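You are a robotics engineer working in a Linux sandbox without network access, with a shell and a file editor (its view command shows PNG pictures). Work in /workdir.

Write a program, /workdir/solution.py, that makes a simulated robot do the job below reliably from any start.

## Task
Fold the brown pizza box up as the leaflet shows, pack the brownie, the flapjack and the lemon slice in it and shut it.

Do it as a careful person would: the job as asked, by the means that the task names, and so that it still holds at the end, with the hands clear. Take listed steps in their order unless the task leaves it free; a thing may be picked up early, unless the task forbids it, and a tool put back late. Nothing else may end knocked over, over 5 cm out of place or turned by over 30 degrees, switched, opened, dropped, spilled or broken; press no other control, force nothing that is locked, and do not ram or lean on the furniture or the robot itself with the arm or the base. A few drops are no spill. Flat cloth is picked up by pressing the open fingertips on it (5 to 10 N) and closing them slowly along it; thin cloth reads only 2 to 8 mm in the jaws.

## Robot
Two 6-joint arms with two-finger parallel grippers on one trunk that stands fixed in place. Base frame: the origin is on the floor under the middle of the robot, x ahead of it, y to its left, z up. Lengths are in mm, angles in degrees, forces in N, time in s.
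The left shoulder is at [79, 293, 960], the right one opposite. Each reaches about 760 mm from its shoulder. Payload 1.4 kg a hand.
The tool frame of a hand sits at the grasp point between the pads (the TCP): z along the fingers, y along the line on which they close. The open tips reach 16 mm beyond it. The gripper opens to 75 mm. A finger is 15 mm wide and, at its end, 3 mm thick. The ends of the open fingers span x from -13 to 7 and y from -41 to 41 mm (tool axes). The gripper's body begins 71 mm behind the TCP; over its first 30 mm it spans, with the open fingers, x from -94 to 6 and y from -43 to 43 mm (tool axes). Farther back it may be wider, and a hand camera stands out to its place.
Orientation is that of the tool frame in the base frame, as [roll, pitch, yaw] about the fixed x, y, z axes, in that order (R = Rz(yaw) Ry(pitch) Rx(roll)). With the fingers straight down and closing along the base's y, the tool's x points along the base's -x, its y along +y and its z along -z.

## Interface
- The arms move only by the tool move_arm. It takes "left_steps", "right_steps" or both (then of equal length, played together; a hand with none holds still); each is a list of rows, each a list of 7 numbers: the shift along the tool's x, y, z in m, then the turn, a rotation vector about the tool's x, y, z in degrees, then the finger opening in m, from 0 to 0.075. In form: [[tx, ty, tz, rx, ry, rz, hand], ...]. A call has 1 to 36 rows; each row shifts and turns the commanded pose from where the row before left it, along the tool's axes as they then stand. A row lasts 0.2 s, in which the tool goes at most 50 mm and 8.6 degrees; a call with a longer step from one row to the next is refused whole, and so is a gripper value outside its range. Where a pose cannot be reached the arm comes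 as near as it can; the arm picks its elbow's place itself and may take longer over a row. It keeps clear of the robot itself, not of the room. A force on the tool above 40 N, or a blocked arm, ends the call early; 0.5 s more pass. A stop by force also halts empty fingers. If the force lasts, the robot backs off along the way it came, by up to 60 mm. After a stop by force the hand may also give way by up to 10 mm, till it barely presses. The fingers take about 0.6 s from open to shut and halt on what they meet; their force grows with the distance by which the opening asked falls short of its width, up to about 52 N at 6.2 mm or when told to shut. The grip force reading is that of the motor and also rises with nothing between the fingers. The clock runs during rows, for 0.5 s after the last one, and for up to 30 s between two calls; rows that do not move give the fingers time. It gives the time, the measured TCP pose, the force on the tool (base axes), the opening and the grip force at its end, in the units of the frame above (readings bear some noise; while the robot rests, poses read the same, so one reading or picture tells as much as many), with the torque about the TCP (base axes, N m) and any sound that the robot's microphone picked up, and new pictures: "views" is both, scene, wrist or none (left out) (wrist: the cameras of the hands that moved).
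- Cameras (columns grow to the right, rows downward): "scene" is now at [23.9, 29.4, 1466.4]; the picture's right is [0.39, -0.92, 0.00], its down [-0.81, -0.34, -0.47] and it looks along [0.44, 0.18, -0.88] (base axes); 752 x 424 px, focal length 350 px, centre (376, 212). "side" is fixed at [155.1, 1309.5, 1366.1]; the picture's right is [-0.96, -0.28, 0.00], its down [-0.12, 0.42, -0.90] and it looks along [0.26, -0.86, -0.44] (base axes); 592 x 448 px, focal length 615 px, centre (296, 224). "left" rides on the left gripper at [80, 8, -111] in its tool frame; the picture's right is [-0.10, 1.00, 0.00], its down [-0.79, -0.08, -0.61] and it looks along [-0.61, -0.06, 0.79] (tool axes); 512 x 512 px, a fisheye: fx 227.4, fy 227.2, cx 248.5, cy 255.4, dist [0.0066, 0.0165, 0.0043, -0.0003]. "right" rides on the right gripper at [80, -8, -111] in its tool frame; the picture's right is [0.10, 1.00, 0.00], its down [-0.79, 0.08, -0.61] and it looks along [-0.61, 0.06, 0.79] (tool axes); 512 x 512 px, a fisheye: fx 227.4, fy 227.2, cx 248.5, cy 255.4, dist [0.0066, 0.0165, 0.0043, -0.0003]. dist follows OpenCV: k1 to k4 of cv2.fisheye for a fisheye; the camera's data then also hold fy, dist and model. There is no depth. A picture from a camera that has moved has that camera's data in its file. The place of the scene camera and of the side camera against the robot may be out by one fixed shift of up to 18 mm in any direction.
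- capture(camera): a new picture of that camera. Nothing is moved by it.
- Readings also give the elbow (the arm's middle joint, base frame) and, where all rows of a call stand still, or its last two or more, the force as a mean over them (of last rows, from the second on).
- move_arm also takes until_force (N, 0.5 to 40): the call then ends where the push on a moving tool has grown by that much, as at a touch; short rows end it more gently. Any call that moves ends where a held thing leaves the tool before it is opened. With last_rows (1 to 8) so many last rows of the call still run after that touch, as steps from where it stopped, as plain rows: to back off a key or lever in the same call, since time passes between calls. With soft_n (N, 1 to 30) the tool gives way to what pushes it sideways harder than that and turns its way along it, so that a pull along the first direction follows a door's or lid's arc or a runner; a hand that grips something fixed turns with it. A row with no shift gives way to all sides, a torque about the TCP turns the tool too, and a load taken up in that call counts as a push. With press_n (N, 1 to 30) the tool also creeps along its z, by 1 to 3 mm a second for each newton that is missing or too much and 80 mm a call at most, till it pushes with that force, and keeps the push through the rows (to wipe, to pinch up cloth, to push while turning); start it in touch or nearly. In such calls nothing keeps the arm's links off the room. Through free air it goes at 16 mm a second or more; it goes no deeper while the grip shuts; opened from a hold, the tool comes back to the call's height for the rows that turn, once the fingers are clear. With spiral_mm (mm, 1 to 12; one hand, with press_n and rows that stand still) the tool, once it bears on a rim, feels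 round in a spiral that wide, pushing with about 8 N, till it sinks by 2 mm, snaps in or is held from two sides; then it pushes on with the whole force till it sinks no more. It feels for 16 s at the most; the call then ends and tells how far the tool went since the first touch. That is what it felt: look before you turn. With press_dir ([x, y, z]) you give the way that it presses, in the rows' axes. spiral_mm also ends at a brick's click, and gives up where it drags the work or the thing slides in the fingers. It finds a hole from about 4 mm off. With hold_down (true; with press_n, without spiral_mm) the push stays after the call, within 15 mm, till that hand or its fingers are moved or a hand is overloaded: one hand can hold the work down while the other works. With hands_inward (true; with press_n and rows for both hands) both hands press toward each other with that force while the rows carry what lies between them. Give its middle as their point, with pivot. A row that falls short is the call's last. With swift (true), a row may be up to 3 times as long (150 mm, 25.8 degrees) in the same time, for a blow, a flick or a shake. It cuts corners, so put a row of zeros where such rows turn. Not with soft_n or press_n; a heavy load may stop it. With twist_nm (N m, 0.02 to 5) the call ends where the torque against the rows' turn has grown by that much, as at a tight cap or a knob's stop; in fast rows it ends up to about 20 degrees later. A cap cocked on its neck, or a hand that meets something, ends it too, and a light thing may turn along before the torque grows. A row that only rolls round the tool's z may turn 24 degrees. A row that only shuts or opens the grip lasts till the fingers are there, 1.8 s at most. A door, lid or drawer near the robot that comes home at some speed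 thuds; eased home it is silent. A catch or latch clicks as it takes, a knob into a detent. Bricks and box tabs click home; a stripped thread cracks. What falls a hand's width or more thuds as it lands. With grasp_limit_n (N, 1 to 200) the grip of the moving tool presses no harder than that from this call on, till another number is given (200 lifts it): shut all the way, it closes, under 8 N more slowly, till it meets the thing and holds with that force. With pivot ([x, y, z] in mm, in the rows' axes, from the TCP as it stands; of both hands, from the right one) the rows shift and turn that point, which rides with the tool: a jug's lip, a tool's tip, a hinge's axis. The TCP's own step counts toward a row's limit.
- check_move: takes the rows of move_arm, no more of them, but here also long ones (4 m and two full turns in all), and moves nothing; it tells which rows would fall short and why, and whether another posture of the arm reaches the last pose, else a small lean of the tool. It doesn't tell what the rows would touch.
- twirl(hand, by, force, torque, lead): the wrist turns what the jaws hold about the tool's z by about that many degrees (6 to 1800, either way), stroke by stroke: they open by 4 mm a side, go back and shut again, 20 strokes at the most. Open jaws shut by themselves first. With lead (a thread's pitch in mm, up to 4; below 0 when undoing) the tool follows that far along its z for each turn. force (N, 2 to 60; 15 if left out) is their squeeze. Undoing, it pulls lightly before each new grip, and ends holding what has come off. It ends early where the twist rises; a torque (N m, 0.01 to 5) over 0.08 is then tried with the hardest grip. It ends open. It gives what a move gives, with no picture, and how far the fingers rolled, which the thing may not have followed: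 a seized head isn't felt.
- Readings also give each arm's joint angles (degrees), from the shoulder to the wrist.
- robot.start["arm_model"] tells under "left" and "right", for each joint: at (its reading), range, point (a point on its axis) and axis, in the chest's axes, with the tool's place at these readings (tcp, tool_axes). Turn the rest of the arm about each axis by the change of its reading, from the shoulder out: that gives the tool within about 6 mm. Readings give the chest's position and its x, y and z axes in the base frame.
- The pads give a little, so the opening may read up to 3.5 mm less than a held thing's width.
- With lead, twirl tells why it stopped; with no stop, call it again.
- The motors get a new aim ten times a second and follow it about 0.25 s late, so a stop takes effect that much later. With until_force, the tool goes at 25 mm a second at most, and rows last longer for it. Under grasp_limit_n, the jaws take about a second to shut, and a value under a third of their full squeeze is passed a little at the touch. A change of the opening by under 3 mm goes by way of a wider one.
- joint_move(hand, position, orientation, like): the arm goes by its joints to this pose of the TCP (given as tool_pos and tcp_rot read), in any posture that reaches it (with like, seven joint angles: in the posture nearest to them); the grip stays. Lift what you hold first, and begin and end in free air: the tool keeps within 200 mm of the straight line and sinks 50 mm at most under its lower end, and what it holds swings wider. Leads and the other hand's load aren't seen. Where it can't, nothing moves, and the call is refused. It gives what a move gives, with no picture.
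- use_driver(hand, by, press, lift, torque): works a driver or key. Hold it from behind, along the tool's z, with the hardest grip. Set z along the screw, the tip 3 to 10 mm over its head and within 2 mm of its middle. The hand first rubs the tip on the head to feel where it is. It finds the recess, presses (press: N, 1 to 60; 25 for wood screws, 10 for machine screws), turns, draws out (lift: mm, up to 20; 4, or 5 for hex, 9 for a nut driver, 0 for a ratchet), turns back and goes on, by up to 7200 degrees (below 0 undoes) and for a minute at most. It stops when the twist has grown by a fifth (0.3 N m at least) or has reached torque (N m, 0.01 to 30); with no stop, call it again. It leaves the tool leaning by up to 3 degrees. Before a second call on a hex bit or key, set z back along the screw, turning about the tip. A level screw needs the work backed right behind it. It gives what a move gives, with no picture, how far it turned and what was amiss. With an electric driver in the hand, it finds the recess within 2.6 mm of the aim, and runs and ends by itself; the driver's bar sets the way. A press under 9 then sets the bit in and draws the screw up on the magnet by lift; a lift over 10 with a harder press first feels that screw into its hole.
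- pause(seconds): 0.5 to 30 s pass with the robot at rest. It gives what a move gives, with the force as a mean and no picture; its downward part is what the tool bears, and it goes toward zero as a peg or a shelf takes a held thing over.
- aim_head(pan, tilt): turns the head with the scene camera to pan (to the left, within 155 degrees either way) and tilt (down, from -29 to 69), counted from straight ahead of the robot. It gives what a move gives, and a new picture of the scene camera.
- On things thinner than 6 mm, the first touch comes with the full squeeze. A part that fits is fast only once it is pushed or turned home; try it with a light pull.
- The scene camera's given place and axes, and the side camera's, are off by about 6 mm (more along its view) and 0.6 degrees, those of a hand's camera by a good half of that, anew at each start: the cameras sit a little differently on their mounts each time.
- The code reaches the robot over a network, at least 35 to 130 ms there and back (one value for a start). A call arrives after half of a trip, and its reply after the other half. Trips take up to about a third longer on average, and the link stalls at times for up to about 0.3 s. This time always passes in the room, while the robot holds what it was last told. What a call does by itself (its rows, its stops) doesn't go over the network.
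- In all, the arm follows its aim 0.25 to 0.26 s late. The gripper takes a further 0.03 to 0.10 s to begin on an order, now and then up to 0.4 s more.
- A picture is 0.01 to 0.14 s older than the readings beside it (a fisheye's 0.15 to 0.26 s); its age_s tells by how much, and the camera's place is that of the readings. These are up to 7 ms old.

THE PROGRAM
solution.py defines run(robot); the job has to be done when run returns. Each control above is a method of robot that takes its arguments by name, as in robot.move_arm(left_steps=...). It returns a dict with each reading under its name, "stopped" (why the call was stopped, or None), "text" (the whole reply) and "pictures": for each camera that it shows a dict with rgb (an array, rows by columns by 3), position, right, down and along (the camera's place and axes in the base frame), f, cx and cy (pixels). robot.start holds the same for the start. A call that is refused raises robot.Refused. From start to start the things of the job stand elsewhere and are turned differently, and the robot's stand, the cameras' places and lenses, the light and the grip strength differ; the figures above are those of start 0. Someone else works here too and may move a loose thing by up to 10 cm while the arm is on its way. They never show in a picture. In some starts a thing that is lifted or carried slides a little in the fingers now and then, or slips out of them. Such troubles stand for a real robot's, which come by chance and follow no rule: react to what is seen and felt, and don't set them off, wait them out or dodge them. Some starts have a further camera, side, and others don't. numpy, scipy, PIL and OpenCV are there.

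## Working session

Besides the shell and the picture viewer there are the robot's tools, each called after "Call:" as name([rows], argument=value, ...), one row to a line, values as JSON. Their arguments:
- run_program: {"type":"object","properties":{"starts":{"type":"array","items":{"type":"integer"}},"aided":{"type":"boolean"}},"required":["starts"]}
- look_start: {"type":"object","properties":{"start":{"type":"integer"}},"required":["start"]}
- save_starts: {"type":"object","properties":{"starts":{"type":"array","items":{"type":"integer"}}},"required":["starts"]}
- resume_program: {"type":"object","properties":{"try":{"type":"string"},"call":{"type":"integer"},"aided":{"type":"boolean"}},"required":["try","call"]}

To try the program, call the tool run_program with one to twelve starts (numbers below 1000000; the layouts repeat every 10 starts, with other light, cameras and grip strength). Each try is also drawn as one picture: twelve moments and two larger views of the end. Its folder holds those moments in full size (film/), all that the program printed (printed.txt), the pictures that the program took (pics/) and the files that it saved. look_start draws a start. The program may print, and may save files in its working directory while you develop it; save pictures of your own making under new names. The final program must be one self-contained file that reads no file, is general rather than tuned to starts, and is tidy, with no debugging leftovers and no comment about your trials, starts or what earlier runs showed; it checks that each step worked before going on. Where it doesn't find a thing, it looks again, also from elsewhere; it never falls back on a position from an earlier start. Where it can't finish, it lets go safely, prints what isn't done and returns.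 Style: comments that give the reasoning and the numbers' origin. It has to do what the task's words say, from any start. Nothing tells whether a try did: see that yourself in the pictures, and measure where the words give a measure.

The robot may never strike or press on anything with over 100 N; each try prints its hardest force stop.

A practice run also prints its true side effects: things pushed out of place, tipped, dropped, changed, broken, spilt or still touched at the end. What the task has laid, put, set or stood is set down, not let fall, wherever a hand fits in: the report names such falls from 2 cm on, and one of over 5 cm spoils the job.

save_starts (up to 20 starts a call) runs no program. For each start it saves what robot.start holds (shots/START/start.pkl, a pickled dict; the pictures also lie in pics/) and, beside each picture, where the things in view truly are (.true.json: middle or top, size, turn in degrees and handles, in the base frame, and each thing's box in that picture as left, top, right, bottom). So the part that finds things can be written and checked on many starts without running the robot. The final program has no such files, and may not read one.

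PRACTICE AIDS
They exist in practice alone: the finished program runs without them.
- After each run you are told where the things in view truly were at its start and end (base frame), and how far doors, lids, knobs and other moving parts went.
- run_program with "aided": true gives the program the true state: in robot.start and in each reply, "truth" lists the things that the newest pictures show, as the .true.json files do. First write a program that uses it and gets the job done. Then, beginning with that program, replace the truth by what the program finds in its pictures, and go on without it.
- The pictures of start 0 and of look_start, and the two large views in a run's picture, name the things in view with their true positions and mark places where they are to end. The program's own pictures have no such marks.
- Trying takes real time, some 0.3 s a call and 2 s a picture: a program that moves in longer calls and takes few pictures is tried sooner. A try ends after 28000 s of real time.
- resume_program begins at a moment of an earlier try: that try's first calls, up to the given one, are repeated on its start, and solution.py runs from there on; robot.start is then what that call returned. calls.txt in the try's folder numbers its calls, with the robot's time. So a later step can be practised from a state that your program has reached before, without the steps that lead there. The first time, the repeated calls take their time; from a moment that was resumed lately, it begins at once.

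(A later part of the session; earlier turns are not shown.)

```bash
cd /workdir; cat mkall; cat lg; wc -l dev/*.py; cat dev/a_core.py
```

```text
#!/bin/bash
cd /workdir/dev; ../mk "$@" f_fold.py g_lid.py h_cake.py e.py
#!/bin/bash
# lg RUN_start [width] [all]
f=$(ls -d /workdir/runs/*$1* | tail -1)/log.txt
sed "s/  */ /g; s/\[ /[/g; s/ \]/]/g; s/'//g; s/\.0\b//g; s/back ear/be/g; s/front ear/fe/g; s/: / /g" $f | cut -c1-${2:-200}
   300 dev/a_core.py
   160 dev/b_box.py
    19 dev/base0.py
   305 dev/c_see.py
   204 dev/d_job0.py
    15 dev/e.py
     3 dev/e2.py
    18 dev/e3.py
   343 dev/f_fold.py
     4 dev/g0.py
   221 dev/g_lid.py
    27 dev/geo.py
   259 dev/h_cake.py
    54 dev/kin.py
    15 dev/kin0.py
    22 dev/o1.py
    37 dev/o10.py
    29 dev/o11.py
    32 dev/o12.py
    30 dev/o13.py
    15 dev/o14.py
    22 dev/o15.py
    28 dev/o16.py
    66 dev/o2.py
    32 dev/o3.py
    14 dev/o4.py
    19 dev/o5.py
    16 dev/o6.py
    17 dev/o7.py
    37 dev/o8.py
    23 dev/o9.py
    67 dev/plan.py
    10 dev/q_.py
    14 dev/t1.py
    25 dev/t2.py
    28 dev/t3.py
    12 dev/t4.py
     6 dev/t5.py
     3 dev/t6.py
     8 dev/tr.py
    34 dev/util.py
    12 dev/v0.py
    11 dev/v1.py
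    19 dev/v2.py
    11 dev/v3.py
    12 dev/v4.py
    24 dev/vv.py
    83 dev/z_dev.py
  2765 total
import copy
import re

import cv2
import numpy as np
from scipy.ndimage import gaussian_filter, map_coordinates
from scipy.optimize import least_squares
from scipy.spatial import ConvexHull
from scipy.spatial.transform import Rotation

HANDS = ('left', 'right')
SIDE = {'left': 1.0, 'right': -1.0}
UP = np.array([0.0, 0.0, 1.0])
TABLE = 740.0


class Failed(Exception):
    """A step did not work and cannot be put right."""


# ---------------------------------------------------------------- geometry

def vec(*a):
    return np.array(a, float)


def unit(v):
    v = np.asarray(v, float)
    return v / np.linalg.norm(v)


def turn(v):
    """Rotation matrix of a rotation vector in degrees."""
    return cv2.Rodrigues(np.radians(np.asarray(v, float)))[0]


def turn_of(R):
    return np.degrees(Rotation.from_matrix(R).as_rotvec())


def cosd(a):
    return np.cos(np.radians(a))


def sind(a):
    return np.sin(np.radians(a))


def frame(z, x):
    """Tool axes with the fingers along z and the camera as near to x as can be."""
    z = unit(z)
    x = unit(np.asarray(x, float) - z * np.dot(x, z))
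    return np.c_[x, np.cross(z, x), z]


# The arm's links, from arm_model with all joints turned back to zero.
RANGE = np.array([[-148, 173], [-88, 118], [2, 175], [-88, 88], [2, 178], [-118, 118]], float)
UPPER, FORE, KINK = 264.0, np.hypot(60, 245), np.degrees(np.arctan2(60, 245))


def links(hand, q):
    """Points on the six joint axes, the axes, and the TCP's pose, for a faultless arm."""
    s = SIDE[hand]
    steps = [(60, 300 * s, 960), (20, 0, 0), (0, 0, 264), (-60, 0, 245), (0, 0, 74), (0, 0, 0)]
    axes = [(0, 0, -s), (0, 1, 0), (0, 1, 0), (0, 1, 0), (-s, 0, 0), (0, 1, 0)]
    p, R, P, A = np.zeros(3), np.eye(3), [], []
    for step, axis, angle in zip(steps, axes, q):
        p = p + R @ step
        P.append(p)
        A.append(R @ axis)
        R = R @ turn(np.multiply(axis, angle))
    return (np.array(P), np.array(A), p + R @ (44, -166.3 * s, 0),
            R @ np.array([[1, 0, 0], [0, 0, -s], [0, s, 0]]))


def joints_for(hand, p, R):
    """Elbow-up joint angles for a TCP pose, and the room left to the nearest limit in degrees.
    The last 12 mm of the reach are not used: with a straight elbow, friction reads as 40 N."""
    s, x, z = SIDE[hand], R[:, 0], R[:, 2]
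    w = p - 166.3 * z - 44 * x - (60, 300 * s, 960)
    swing = np.arctan2(w[1], w[0])
    out = vec(np.cos(swing), np.sin(swing), 0)
    pitch = np.arctan2(z @ out, z[2]) % (2 * np.pi)
    r, h = w @ out - 20 - 74 * np.sin(pitch), w[2] - 74 * np.cos(pitch)
    bend = np.arccos(np.clip((r * r + h * h - UPPER ** 2 - FORE ** 2) / (2 * UPPER * FORE), -1, 1))
    lean = np.arctan2(r, h) - np.arctan2(FORE * np.sin(bend), UPPER + FORE * np.cos(bend))
    x0 = np.cos(pitch) * out - np.sin(pitch) * UP
    q = np.degrees([-s * swing, lean, bend, pitch - lean - bend,
                    np.arccos(np.clip(s * (z[0] * out[1] - z[1] * out[0]), -1, 1)),
                    -s * np.arctan2(np.cross(x0, x) @ z, x0 @ x)]) + vec(0, 0, KINK, -KINK, 0, 0)
    return q, min((q - RANGE[:, 0]).min(), (RANGE[:, 1] - q).min(), (UPPER + FORE - np.hypot(r, h) - 12) / 1.5)


# ---------------------------------------------------------------- the arms

TIP = vec(0, 0, 16)                                   # middle of the fingers' ends, from the TCP
PLAY = vec(0.17, 0.0, 0.0, 0.13, 0.22, 0.26)          # half the gears' backlash, degrees
STIFF = np.radians(vec(80, 80, 80, 10, 10, 10))       # joint stiffness, N m a degree
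BASE_MIDDLE = vec(400, 0, 800)


class Arm:
    """One arm: how it differs from a faultless one, its friction, and what it was last told.

    All poses outside this class are true poses of the fingers' ends ("the tip")."""

    def __init__(self, hand, reading):
        self.hand = hand
        self.fault = np.zeros(18)      # joint zeros (6), shift and turn of the base (6) and of the camera (6)
        self.fingers = np.zeros(3)     # where the camera sees the tip, against where it should be
        self.drag = np.array([[0.4, 1.2, 1.1, 0.8, 0.7, 0.6]] * 2)   # lag by friction, going down and going up
        self.way = np.zeros(6)         # the way that each joint last went
        self.gap = 75.0
        self.read(reading)
        self.told = self.q.copy()
        self.aim = self.pose()
        self.aim_q = self.q.copy()
        self.push = np.zeros(6)

    def read(self, reading):
        """The pose reads finer than the joint angles, so the joints are taken from it."""
        R = Rotation.from_euler('xyz', reading[self.hand + '_tcp_rot'], degrees=True).as_matrix()
        self.q = joints_for(self.hand, vec(*reading[self.hand + '_tool_pos']), R)[0]
        self.force = vec(*reading.get(self.hand + '_mean force', reading[self.hand + '_contact_force']))
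        self.opening = reading[self.hand + '_finger_gap']

    def mount(self, q, way, fault):
        """True pose of the tool frame that the camera's data refer to."""
        _, _, p, R = links(self.hand, q + fault[:6] - PLAY * way)
        B = turn(fault[9:12])
        p, R = B @ (p - BASE_MIDDLE) + BASE_MIDDLE + fault[6:9], B @ R
        return p + R @ fault[12:15], R @ turn(fault[15:18])

    def pose(self, q=None):
        p, R = self.mount(self.q if q is None else q, self.way, self.fault)
        return p + R @ (TIP + self.fingers), R

    def solve(self, p, R):
        """Joint readings (backlash aside) that bring the tip to a pose, and the room left."""
        f = self.fault
        Rf = R @ turn(f[15:18]).T
        pf = p - R @ (TIP + self.fingers) - Rf @ f[12:15]
        B = turn(f[9:12])
        q, room = joints_for(self.hand, B.T @ (pf - f[6:9] - BASE_MIDDLE) + BASE_MIDDLE, B.T @ Rf)
        q = q - f[:6]
        return q, min(room, (q - RANGE[:, 0]).min(), (RANGE[:, 1] - q).min())

    def order(self, p, R, push):
        """The joint order that brings the tip to a pose: past it by each joint's friction,
        and by the give of the soft joints under the force that the tip is to exert."""
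        q, room = self.solve(p, R)
        if room < 0:
            raise Failed('the %s hand cannot reach %s' % (self.hand, np.round(p)))
        step = q - self.aim_q
        self.way = np.clip(self.way + step / 0.12, -1, 1)
        self.aim, self.aim_q, self.push = (p, R), q, push
        P, A, tcp, axes = links(self.hand, q)
        give = (np.cross(A, (tcp + axes @ TIP - P) / 1000) @ push[:3] + A @ push[3:]) / STIFF
        q = q + self.way * (PLAY + np.where(self.way > 0, self.drag[1], self.drag[0]))
        # An arm counts as blocked once it stays about 110 mm behind its order.
        for share in np.arange(1, 0, -0.03):
            if np.linalg.norm(links(self.hand, q + share * give)[2] - tcp) < 100:
                break
        return q + share * give

    def force_for(self, shift):
        """The change of push that would move the tip so far, were it free."""
        P, A, tcp, axes = links(self.hand, self.q)
        J = np.cross(A, tcp + axes @ TIP - P)
        return np.linalg.solve(J.T @ (J * np.radians(1 / STIFF)[:, None]) / 1000, shift)

    def rows_to(self, q, gap):
        """Rows from the last order to a new one; one row, unless that would be too long."""
        _, _, p0, R0 = links(self.hand, self.told)
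        _, _, p1, R1 = links(self.hand, q)
        spin = turn_of(R0.T @ R1)
        self.told, self.gap = q, gap
        return R0.T @ (p1 - p0), spin, gap


def cut_rows(shift, spin, gap, n):
    return [[*(turn(spin * i / n).T @ shift / n / 1000), *(spin / n), gap / 1000] for i in range(n)]


class Way:
    """A pose on a hand's way. speed is in mm a row; push is the force that the hand is to exert
    (at the tip, or at the point `at`), and twist a torque on top of it.
    The tip goes there in a straight line or, if `free`, by turning each joint evenly."""

    def __init__(self, p, R, gap=None, speed=35.0, push=(0, 0, 0), at=None, twist=(0, 0, 0), free=False):
        self.p, self.R, self.gap, self.speed, self.free = vec(*p), R, gap, speed, free
        self.push = np.r_[push, vec(*twist) + (0 if at is None else np.cross(at - self.p, push) / 1000)]


class Body:
    """Moves the hands along ways given in true coordinates."""

    def __init__(self, robot):
        self.robot = robot
        self.last = robot.start
        self.arms = {h: Arm(h, robot.start) for h in HANDS}
        self.heard = ''

    def call(self, name, **args):
        reply = getattr(self.robot, name)(**args)
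        if 'left_tool_pos' in reply:
            self.last = reply
            for arm in self.arms.values():
                arm.read(reply)
        self.heard += ' '.join(line for line in reply['text'].split('\n') if 'sound' in line or 'hear' in line)
        return reply

    def orders(self, hand, ways):
        arm, out = self.arms[hand], []
        gap = arm.gap
        for w in ways:
            (p0, R0), push0, gap0 = arm.aim, arm.push, gap
            gap = gap if w.gap is None else w.gap
            spin = turn_of(R0.T @ w.R)
            n = int(np.ceil(max(np.linalg.norm(w.p - p0) / w.speed, np.linalg.norm(spin) / min(7.0, 2.5 + w.speed / 4),
                                np.linalg.norm((w.push - push0) * (1, 1, 1, 5, 5, 5)) / 3.0, abs(gap - gap0) / 25.0, 1)))
            q0, q1 = arm.aim_q, arm.solve(w.p, w.R)[0]
            for t in np.arange(1, n + 1) / n:
                p, R = p0 + (w.p - p0) * t, R0 @ turn(spin * t)
                if w.free and t < 1:
                    p, R = arm.pose(q0 + (q1 - q0) * t + PLAY * arm.way)
                out.append((arm.order(p, R, push0 + (w.push - push0) * t), gap0 + (gap - gap0) * t))
        return out

    def play(self, orders, rest=1, carrying=False, **options):
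        """Sends joint orders as rows, both hands in step."""
        count, done = max(len(o) for o in orders.values()) + rest, 0
        while done < count:
            rows, owner = {h: [] for h in orders}, []
            while done < count and len(owner) < 30:
                legs = {h: self.arms[h].rows_to(*o[min(done, len(o) - 1)]) for h, o in orders.items()}
                n = max(int(max(np.linalg.norm(s) / 49.0, np.linalg.norm(r) / 8.4)) + 1 for s, r, _ in legs.values())
                for h in orders:
                    rows[h] += cut_rows(*legs[h], n)
                owner += [done] * n
                done += 1
            reply = self.call('move_arm', **{h + '_steps': r for h, r in rows.items()}, **options)
            why = reply['stopped'] or ''.join(line for line in reply['text'].split('\n') if 'out of reach' in line)
            if not why:
                continue
            if reply['stopped']:      # a stop lets both arms go slack
                orders = {h: orders.get(h, [(arm.told, arm.gap)]) for h, arm in self.arms.items()}
            for h in orders:
                self.arms[h].told = self.arms[h].q.copy()
            if 'held thing' in why and not carrying:
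                # Card that touches both fingers counts as held; its coming free is no mishap.
                row = re.search(r'row (\d+)', why)
                done = min(owner[min(int(row[1]), len(owner)) - 1] if row else done, count - 1)
                continue
            for h in orders:
                arm = self.arms[h]
                arm.aim, arm.aim_q, arm.push = arm.pose(), arm.q.copy(), np.zeros(6)
            raise Failed('a move was cut short: ' + why)

    def move(self, rest=1, left=None, right=None, **options):
        ways = {h: w if isinstance(w, list) else [w] for h, w in zip(HANDS, (left, right)) if w}
        self.play({h: self.orders(h, w) for h, w in ways.items()}, rest, **options)

    def miss(self, hand):
        arm = self.arms[hand]
        return arm.pose()[0] - arm.aim[0]

    def settle(self, *hands, within=1.0):
        """In free air: nudges each joint that has stuck short of its aim, or slid past it."""
        for _ in range(3):
            orders = {}
            for h in hands:
                arm = self.arms[h]
                if np.linalg.norm(self.miss(h)) < within:
                    continue
                left = arm.aim_q + PLAY * arm.way - arm.q
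                q = arm.told.copy()
                for j in np.nonzero(abs(left) > 0.06)[0]:
                    s = np.sign(left[j])
                    if (arm.told[j] - arm.q[j]) * s > 0.6 * arm.drag[int(s > 0), j]:
                        q[j] += left[j]
                    else:
                        q[j] = arm.aim_q[j] + s * (PLAY[j] + 0.9 * arm.drag[int(s > 0), j])
                    arm.way[j] = s
                orders[h] = [(q, arm.gap)]
            if not orders:
                return
            before = {h: self.arms[h].q.copy() for h in orders}
            self.play(orders, rest=0)
            for h in orders:
                self.learn_drag(h, before[h], 0.08)

    def learn_drag(self, hand, before, least):
        """A joint that has just crept toward its order lags it by exactly its friction."""
        arm = self.arms[hand]
        for j in range(6):
            s = np.sign(arm.q[j] - before[j])
            lag = (arm.told[j] - arm.q[j]) * s
            if abs(arm.q[j] - before[j]) > least and s == arm.way[j] and 0 < lag < 2.5:
                arm.drag[int(s > 0), j] += 0.35 * (lag - arm.drag[int(s > 0), j])
```

```bash
cd /workdir; cat dev/b_box.py; cat dev/d_job0.py; cat dev/e.py; cat dev/z_dev.py
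```

```text
# ---------------------------------------------------------------- the box

CARD = 2.9
FACE = CARD / 2
BASE_W, BASE_L, WALL = 91.6, 96.6, 53.0


def whole(half):
    return half + [(-x, y) for x, y in half[::-1]]


def make_panels():
    """The flat blank in its own frame: x across, y from the front wall to the lid, z up from
    the card's middle. Each panel: its parent, a point on its crease, the crease's axis (a
    positive turn folds it up), and its outline, anticlockwise."""
    P = {'base': (None, (0, 0), (0, 0), whole([(91.6, -96.6), (91.6, 96.6)])),
         'front': ('base', (0, -96.6), (-1, 0), whole([(91.6, -149.6), (91.6, -96.6)])),
         'top': ('front', (0, -149.6), (-1, 0), whole([(88.5, -156.5), (88.5, -149.6)])),
         'inner': ('top', (0, -156.5), (-1, 0), whole([(34, -207.6), (34, -210.7), (68, -210.7), (68, -207.6),
                                                      (86.7, -207.6), (88.5, -156.5)])),
         'back': ('base', (0, 96.6), (1, 0), whole([(90.3, 96.6), (90.3, 149.5)])),
         'lid': ('back', (0, 149.5), (1, 0), whole([(87, 149.5), (87, 333)])),
         'flap': ('lid', (0, 333), (1, 0), whole([(82.4, 333), (70.8, 378.8)]))}
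    for name, s in (('+', 1), ('-', -1)):
        def own(points):
            return [(s * x, y) for x, y in points][::s]
        P['side' + name] = ('base', (91.6 * s, 0), (0, -s), own([(91.6, -93.1), (144.8, -93.1), (144.8, 93.1), (91.6, 93.1)]))
        P['front ear' + name] = ('side' + name, (0, -93.1), (-1, 0),
                                 own([(93.5, -153.2), (133.2, -153.2), (142.9, -133.7), (142.9, -93.1), (93.5, -93.1)]))
        P['back ear' + name] = ('side' + name, (0, 93.1), (1, 0),
                                own([(93.5, 93.1), (142.9, 93.1), (142.9, 133.7), (133.2, 153.4), (93.5, 153.4)]))
        P['wing' + name] = ('lid', (87 * s, 0), (0, -s), own([(87, 156), (99, 160.5), (111, 169), (122.5, 185),
                                                              (132.5, 205), (132.5, 310), (87, 326.8)]))
    return {n: (parent, vec(*at, 0), vec(*axis, 0), np.c_[np.array(line, float), np.zeros(len(line))])
            for n, (parent, at, axis, line) in P.items()}


PANELS = make_panels()
CREASES = [n for n in PANELS if n != 'base']


def panel_poses(angles):
    """Each panel's turn and shift from the flat blank, in the box's frame."""
    out = {'base': (np.eye(3), np.zeros(3))}
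    for name in CREASES:
        parent, at, axis, _ = PANELS[name]
        R, t = out[parent]
        Q = turn(axis * angles[name])
        out[name] = (R @ Q, R @ (at - Q @ at) + t)
    return out


def family(name):
    """The numbers of the panels that turn with a crease."""
    return [list(PANELS).index(name)] + [k for child in CREASES if PANELS[child][0] == name for k in family(child)]


class Faces:
    """A thing's flat faces, and points along their outlines with the outward direction at each."""

    def __init__(self, lines, thickness, step):
        self.lines, self.half, self.hulls = lines, thickness / 2, []
        face, at, out = [], [], []
        for k, line in enumerate(lines):
            self.hulls.append(ConvexHull(line[:, :2]).equations)
            for a, b in zip(line, np.roll(line, -1, 0)):
                length = np.linalg.norm(b - a)
                for t in np.linspace(3.5, length - 3.5, max(2, int(length / step))) if length > 12 else ():
                    face.append(k)
                    at.append(a + (b - a) * t / length)
                    out.append(np.cross(b - a, UP) / length)
        self.face, self.at, self.out = np.array(face), np.array(at), np.array(out)


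class Thing:
    """Something on the table: its place (x, y, yaw) and the angles of its creases, if any."""

    def __init__(self, x, y, yaw):
        self.place, self.angles = vec(x, y, yaw), {}

    def moved(self, place=None, **angles):
        """The same thing at another place, or with some creases at other angles."""
        other = copy.copy(self)
        other.place, other.angles = vec(*(self.place if place is None else place)), {**self.angles, **angles}
        return other

    def corners(self):
        return [line @ R.T + t for line, R, t in zip(self.faces.lines, *self.poses())]

    def distance(self, place):
        """How far it lies from a place; a degree counts as 2 mm, as it does 115 mm from the middle."""
        return np.linalg.norm((self.place - place) * (1, 1, 2))


class Box(Thing):
    """The box. It may be rocked forward about the foot of its front wall."""
    faces = Faces([line for _, _, _, line in PANELS.values()], CARD, 5.0)
    foot = vec(0, -BASE_L - FACE, -FACE)
    name, rock = 'card', 0.0

    def __init__(self, x, y, yaw):
        super().__init__(x, y, yaw)
        self.angles = dict.fromkeys(CREASES, 0.0)

    @property
    def R(self):
        return turn(UP * self.place[2]) @ turn((self.rock, 0, 0))

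    def rocked(self, rock):
        other = self.moved()
        other.rock = rock
        return other

    def at(self, *p):
        """A point of the box's frame in the room."""
        return vec(*self.place[:2], TABLE + FACE) + turn(UP * self.place[2]) @ self.foot + self.R @ (p - self.foot)

    def local(self, p):
        return (p - self.at(0, 0, 0)) @ self.R

    def poses(self):
        R, t = map(np.array, zip(*panel_poses(self.angles).values()))
        return self.R @ R, t @ self.R.T + self.at(0, 0, 0)

    def point(self, name, x, y, z=0.0):
        """A point of the flat blank in the room, and its panel's axes."""
        R, t = panel_poses(self.angles)[name]
        return self.at(*(R @ vec(x, y, z) + t)), self.R @ R


CAKE = vec(100, 40, 21)


class Cake(Thing):
    """A slice: a block whose length lies along its yaw."""
    faces = Faces([np.c_[whole([(a / 2, -b / 2), (a / 2, b / 2)]), np.zeros(4)]
                   for a, b in CAKE[[[0, 1], [0, 2], [0, 2], [2, 1], [2, 1]]]], 0.0, 4.0)
    sides = np.array([turn(v) for v in ((0, 0, 0), (90, 0, 0), (-90, 0, 0), (0, 90, 0), (0, -90, 0))])
    floor = TABLE

    def __init__(self, name, x, y, yaw):
        super().__init__(x, y, yaw)
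        self.name = name

    def poses(self):
        R = turn(UP * self.place[2])
        return R @ self.sides, (self.sides[:, :, 2] * CAKE / 2) @ R.T + vec(*self.place[:2], self.floor + CAKE[2] / 2)


def crease(box, name, along=0.0):
    """A crease in the room: the point `along` mm from its middle (counted in the blank's x or y),
    its axis, and the parent panel's outward direction and normal."""
    parent, at, axis, line = PANELS[name]
    R, t = panel_poses(box.angles)[parent]
    run = abs(axis)
    on = line[np.linalg.norm(np.cross(line - at, axis), axis=1) < 0.1] @ run
    p = at + run * ((on.min() + on.max()) / 2 + along)
    return box.at(*(R @ p + t)), box.R @ R @ axis, box.R @ R @ np.cross(UP, axis), box.R @ R @ UP


# ---------------------------------------------------------------- looking about

def heading(deg):
    return vec(cosd(deg), sind(deg), 0)


def outward(hand, p):
    return unit((np.asarray(p) - (60, 300 * SIDE[hand], 0)) * (1, 1, 0))


def hand_axes(hand, p, out=0.0, aside=0.0, roll=0.0):
    """Fingers down at p, leaning away from the shoulder by `out`, to the left by `aside`, and rolled."""
    e = outward(hand, p)
    z = np.tan(np.radians(out)) * e + np.tan(np.radians(aside)) * np.cross(UP, e) - UP
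    return frame(z, -e) @ turn(UP * roll)


# Postures for the survey, spread over those of the work: the tip's place from the blank's middle
# (ahead, toward the hand's own side, up), then the hand's lean, lean aside and roll.
POSTURES = ((-60, 60, 150, 5, 0, 0), (-20, -10, 100, 30, -20, 50), (-40, 100, 110, 10, 20, -50),
            (0, 0, 200, 5, 0, 0), (20, 40, 90, 35, 20, 0), (-80, 20, 90, -5, -15, -20), (-50, -30, 120, 25, 10, 60))


class Eyes(Body):
    """Adds the cameras, and what they have shown."""

    def __init__(self, robot):
        super().__init__(robot)
        self.box, self.cakes = None, {}
        self.scene = None              # the scene camera's pose, once it has been checked against the hands'
        self.sightings, self.places, self.tips = [], [], {h: [] for h in HANDS}

    def hand_view(self, hand):
        """A picture from a hand's camera, placed by what is known of the arm's faults."""
        arm = self.arms[hand]
        view = View(self.call('capture', camera=hand)['pictures'][hand])
        _, _, p, R = links(hand, arm.q)
        view.mount = R.T @ (view.p - p), R.T @ view.R
        p, R = arm.mount(arm.q, arm.way, arm.fault)
        view.p, view.R, view.tool = p + R @ view.mount[0], R @ view.mount[1], (p, R)
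        keep(self, view, hand)   #D
        return view

    def scene_view(self):
        view = View(self.call('capture', camera='scene')['pictures']['scene'])
        view.p, view.R = self.scene or (view.p, view.R)
        keep(self, view, 'scene')   #D
        return view

    def park_way(self, hand):
        p = vec(270, 430 * SIDE[hand], 960)
        return Way(p, hand_axes(hand, p, 5), speed=45, free=True)

    def park(self, *hands):
        self.move(**{h: self.park_way(h) for h in hands})

    def look_way(self, hand, p, out=5.0, aside=0.0, roll=0.0):
        """Open fingers over p, so that the camera sees what lies there; nearer and more aslant if need be."""
        for lean in np.arange(out, 60, 2):
            R = hand_axes(hand, p, lean, aside, roll)
            if self.arms[hand].solve(p, R)[1] > 14:
                break
            p = p - 8 * outward(hand, p)
        return Way(p, R, 75, speed=45, free=True)

    def find_blank(self):
        """The flat blank in the scene camera's picture. The head turns only if it is not there."""
        for turned in (None, (25, 55), (-10, 55), (8, 45)):
            if turned:
                self.call('aim_head', pan=turned[0], tilt=turned[1])
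                self.scene = None
            view = self.scene_view()
            blank, score = search(Box(480, 150, 0), view, vec(220, 320), np.arange(-60, 61, 5))
            if score > 0.35:
                return refine(blank, [view], {'place': (20, 20, 10)}, (4, 2, 1.5)), view
        raise Failed('the flat box is nowhere to be seen')

    def sight(self, hand, way):
        """Looks at the blank from one posture and notes where that puts the camera and the fingers."""
        arm = self.arms[hand]
        self.move(**{hand: way}, rest=2)
        view = self.hand_view(hand)
        tip = tip_offset(view, *view.tool, arm.opening)
        if tip is not None:
            self.tips[hand].append(tip)
        blank = search(self.box, view, vec(75, 75), np.arange(-12, 13, 3))[0]
        info = fit_camera(view, blank, 20, 6, (22, 14, 8, 5, 3))
        LOG(hand, 'tip', tip, 'fit', info is not None)   #D
        if info is not None:
            # A picture's own scatter (half a pixel), and what the arm's model cannot follow.
            spread = np.linalg.inv(info) * 0.25 + np.diag(vec(0.4, 0.4, 0.4, 0.1, 0.1, 0.1) ** 2)
            self.sightings.append((hand, arm.q.copy(), arm.way.copy(), view.mount, len(self.places) - 1,
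                                   (blank.local(view.p), blank.R.T @ view.R), np.linalg.inv(np.linalg.cholesky(spread))))

    def survey(self, postures):
        """Each hand looks at the flat blank, whose shape is known, from several postures. That gives the
        arms' faults, and then the scene camera's. It counts only if the blank lay still meanwhile."""
        self.park(*HANDS)
        self.box = self.find_blank()[0]
        for _ in range(3):
            self.places.append(self.box.place)
            old = len(self.sightings)
            for hand, s in SIDE.items():
                for x, y, z, out, aside, roll in postures:
                    self.sight(hand, self.look_way(hand, self.box.at(0, 0, z) + (x, s * y, 0), out, s * aside, s * roll))
                p, R = self.arms[hand].aim
                self.move(**{hand: [Way(p + 40 * UP, R), self.park_way(hand)]})
            self.box, view = self.find_blank()
            if self.box.distance(self.places[-1]) > 3:
                del self.sightings[old:]
            elif all(sum(s[0] == h for s in self.sightings) > 1 and self.tips[h] for h in HANDS):
                break
        else:
            raise Failed('the hand cameras do not find the flat box')
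        self.places = calibrate(self.arms, self.places, self.sightings)
        for hand, arm in self.arms.items():
            # The pads' rounded ends reach 2 mm beyond the corner that the camera sees.
            arm.fingers = np.median(self.tips[hand], 0) + 2 * UP
            arm.aim = arm.pose(arm.aim_q + PLAY * arm.way)
        self.box.place = self.places[-1]
        if fit_camera(view, self.box, 15, 0.8, (12, 6, 3, 2)) is not None:
            self.scene = view.p, view.R
        self.edge, self.end = table_edges(view)
        gauge(self)   #D

    def fit_box(self, views, unsure=()):
        """The box as the pictures show it, or None. `unsure` are creases that may stand at any angle."""
        best, most = None, 0
        found = search(self.box, views[0], vec(130, 130), np.arange(-24, 25, 4))[0]
        sure = [k for k in range(len(PANELS)) if not any(k in family(name) for name in unsure)]
        for box in [found] if self.box.distance(found.place) < 8 else [self.box, found]:
            box = refine(box, views, {'place': (10, 10, 5)}, (8, 4), sure)
            for name in unsure:
                box = scan(box, views, name)
            # The roll holds the sides and the ears; till then they may give, as the back and the lid do after it.
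            loose = ('back', 'lid') if box.angles['front'] > 80 else [n for n in CREASES if abs(box.angles[n]) > 5]
            box = refine(box, views, {'place': (5, 5, 3), **dict.fromkeys(loose, 3.0), **dict.fromkeys(unsure, 5.0)}, (4, 2, 1.5))
            hits, count = agreement(box, views)
            LOG('   fit', round(hits), count)   #D
            if hits > max(most, 0.4 * count, 40):
                best, most = box, hits
        return best

    def look(self, *unsure, hand='left'):
        """Looks down on the box, from elsewhere if that does not show it, and takes over what is seen."""
        for shift in ((0, 0, 0), (-50, 50 * SIDE[hand], 20), (-50, -50, 20)):
            self.move(**{hand: self.look_way(hand, self.box.at(0, 25 * SIDE[hand], 195) + shift)}, rest=2)
            view = self.hand_view(hand)
            box = self.fit_box([view], unsure)
            if box:
                self.box = box
                versus(self, 'look')   #D
                self.park(hand)
                return view
        raise Failed('the box is not where it was')

    def seen_in(self, view):
        """The box, with its creases as they are known, where a picture shows it; the old one if that fits better."""
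        seen = refine(search(self.box, view, vec(130, 130), np.arange(-24, 25, 6))[0], [view], {'place': (10, 10, 5)}, (8, 4, 2))
        near = refine(self.box, [view], {'place': (6, 6, 3)}, (8, 4, 2))
        LOG('   confirm', seen.place - self.box.place, near.place - self.box.place, [round(agreement(b, [view])[0]) for b in (seen, near, self.box)])   #D
        return max((self.box, near, seen), key=lambda box: agreement(box, [view])[0])

    def confirm(self, hand):
        """A last look from just above: someone may have moved the box while the hand was on its way.
        The two hands' cameras may disagree by 8 mm or so, which is no cause for alarm."""
        seen = self.seen_in(self.hand_view(hand))
        if self.box.distance(seen.place) > 15:
            self.box = seen
            raise Failed('the box has been moved')
        return seen

    def withdraw(self):
        """Both hands let go and rise clear of the box, toward their own shoulders. Where one is in the
        other's way, that one goes on the second round."""
        for hand in HANDS * 2:
            arm = self.arms[hand]
            p, R = arm.pose()
            if np.linalg.norm(p - self.park_way(hand).p) < 20:
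                continue
            rise = [Way(p + z * UP - 0.2 * z * outward(hand, p), R, speed=20) for z in range(20, 121, 20)]
            try:
                if arm.opening > arm.gap + 1:
                    self.move(**{hand: Way(p, R, min(arm.opening + 30, 75))}, rest=3)
                self.move(**{hand: [w for w in rise if w.p[2] < TABLE + 220 and arm.solve(w.p, R)[1] > 5] + [self.park_way(hand)]})
            except (Failed, self.robot.Refused) as why:
                print('drawing the %s hand back: %s' % (hand, why))

    def insist(self, what, done, step, check, tries=4):
        """Does a step, looks, and does it again until the look shows that it has worked."""
        for _ in range(tries):
            if done():
                return
            try:
                step()
            except (Failed, self.robot.Refused) as why:
                print('%s: %s; trying again' % (what, why))
                LOG('!!', what, why)   #D
                self.withdraw()
            check()
        if not done():
            raise Failed(what + ' did not work')


def run(robot):
    j = make(Packer, robot)
    def start():
        j.park(*HANDS); j.call('aim_head', pan=8, tilt=58); j.survey(POSTURES[:3]); mark(j, 'S1')
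    def second():
        j.bring(*j.sides_place()); j.survey(POSTURES); mark(j, 'A')
    stages = [start, j.clear_cakes, second, j.fold_sides, j.fold_ears, j.fold_front, j.raise_back, j.fold_lid_edges, j.pack, j.shut]
    try:
        for k, stage in enumerate(stages):
            if k >= getattr(j, 'stage', 0):
                j.stage = k; stage(); j.stage = k + 1; mark(j, 'K%d' % (k + 1))
    except Exception:
        LOG(traceback.format_exc()[-900:])


import pickle, base64, traceback, time
np.set_printoptions(precision=1, suppress=True, linewidth=220, legacy='1.25')
_log = None
def LOG(*a):
    global _log
    if _log is None: _log = open('log.txt', 'w')
    print(*[round(float(x), 1) if isinstance(x, (float, np.floating)) else vec(*x) if isinstance(x, tuple) else x for x in a], file=_log, flush=True)
TRUE_NAMES = {'left side': 'side-', 'right side': 'side+', 'left front ear': 'front ear-', 'right front ear': 'front ear+',
              'left back ear': 'back ear-', 'right back ear': 'back ear+', 'front wall': 'front', 'wall top': 'top',
              'inner wall': 'inner', 'back wall': 'back', 'lid': 'lid', 'lid flap': 'flap', 'left lid wing': 'wing-', 'right lid wing': 'wing+'}
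class Counted:
    def __init__(s, robot, n):
        s._r, s.n, s.start, s.Refused, s.truth, s.fresh, s.truths = robot, n, robot.start, robot.Refused, {}, set(), {}
        s.take(robot.start)
    def take(s, r):
        if r.get('truth'):
            s.fresh = set()
            for t in r['truth']:
                n = t['name'].replace('brown pizza box', '').strip() or 'box'
                n = TRUE_NAMES.get(n, n); s.truth[n] = t; s.fresh.add(n)
    def __getattr__(s, k):
        f = getattr(s._r, k)
        def g(**a):
            r = f(**a); s.n += 1; s.take(r); s.pic = r.get('pictures')
            ex = [l for l in r['text'].split('\n') if not l.startswith(('left_', 'right_', 'time_s', 'chest', 'head', 'left joints', 'right joints'))]
            ex = [l for l in ex if not l.startswith('stops so far')]
            if ex and k == 'move_arm': LOG('   #', s.n, ex)
            return r
        return g
FILM = False
def show(j, tag='', cam=None):
    """logs the truth"""
    r = j.robot
    if not FILM: return
    if cam: j.call('capture', camera=cam)
    b = r.truth.get('box')
    LOG('T', r.n, tag, b and (b['centre'], b['yaw'], b['tilt']).__repr__(), {n: round(t['now']) for n, t in r.truth.items() if 'now' in t and n in r.fresh and abs(t['now']) > .5})
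def where(j, h, tag=''):
    a = j.arms[h]
    LOG(' ', j.robot.n, tag, h[0], 'at', j.box.local(a.pose()[0]), 'miss', j.miss(h) @ j.box.R, 'F', a.force @ j.box.R, 'gap', a.opening)
def plain(v):
    if isinstance(v, (Arm, Thing)): return ('OBJ', type(v).__name__, plain(v.__dict__))
    if isinstance(v, dict): return {k: plain(x) for k, x in v.items()}
    return v
def obj(v):
    if isinstance(v, tuple) and len(v) == 3 and isinstance(v[0], str) and v[0] == 'OBJ':
        o = object.__new__(globals()[v[1]]); o.__dict__.update(obj(v[2])); return o
    if isinstance(v, dict): return {k: obj(x) for k, x in v.items()}
    return v
def mark(j, name):
    d = {k: v for k, v in j.__dict__.items() if k not in ('robot', 'last')}
    pickle.dump((j.robot.n, plain(d), j.robot.truth), open('mark_%s.pkl' % name.replace(' ', '_'), 'wb'))
    LOG('== MARK', name, 'call', j.robot.n, 't', j.last['time_s'])
def keep(j, view, cam):
    r = j.robot
    pickle.dump((cam, view.p, view.R, {k: cv2.imencode('.png', np.ascontiguousarray(v))[1] if k == 'rgb' else v for k, v in r.pic[cam].items()}, plain(j.box), plain(j.cakes), {n: r.truth[n] for n in r.fresh}, getattr(j, 'gauge', None)), open('view_%03d.pkl' % r.n, 'wb'))
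def gauge(j):
    t = j.robot.truth.get('box')
    if t:
        j.gauge = (j.box.place.copy(), vec(*t['centre'][:2], t['yaw']))
        LOG('gauge', j.gauge[0] - j.gauge[1], 'edges', j.edge, j.end, 'scene', j.scene is not None, 'fingers', *[a.fingers for a in j.arms.values()])
def true_place(g, t):
    a, b = g
    return vec(*(a[:2] + turn(UP * (a[2] - b[2]))[:2, :2] @ (t['centre'][:2] - b[:2])), t['yaw'] + a[2] - b[2])
def versus(j, tag, cake=None):
    r = j.robot
    if cake is not None:
        e = (cake.place - true_place(j.gauge, r.truth[cake.name]) + (0, 0, 90)) if cake.name in r.fresh else None
        LOG('V', r.n, tag, cake.name, cake.place, 'err', None if e is None else vec(e[0], e[1], e[2] % 180 - 90)); return
    LOG('V', r.n, tag, j.box.place, 'err', j.box.place - true_place(j.gauge, r.truth['box']) if 'box' in r.fresh else None,
        ' '.join('%s %.0f/%s' % (n.replace('back ear', 'be').replace('front ear', 'fe'), a, round(r.truth[n]['now']) if n in r.fresh else '') for n, a in j.box.angles.items() if abs(a) > 1 or n in r.fresh and abs(r.truth[n]['now']) > 1))
def make(cls, robot):
    if RESUME is None: return cls(Counted(robot, 0))
    n, d, truth = pickle.loads(base64.b64decode(RESUME))
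    j = cls(Counted(robot, n)); j.__dict__.update(obj(d))
    if 'longer' in d: j.edge, j.end, j.gauge = 245, -360, (vec(415 - 5.3, 106.6, .65), vec(415, 100, 0))
    j.robot.truth = {**truth, **j.robot.truth}
    return j
def fingers(j, h, tag):
    a = j.arms[h]; p, R = a.pose(); b = j.box; o = R[:, 1] * a.opening / 2
    LOG('  ', j.robot.n, tag, 'grip', j.last[h + '_grasp_force'], 'gap', a.opening, 'tips', b.local(p - o), b.local(p + o), 'F', a.force @ b.R)
```

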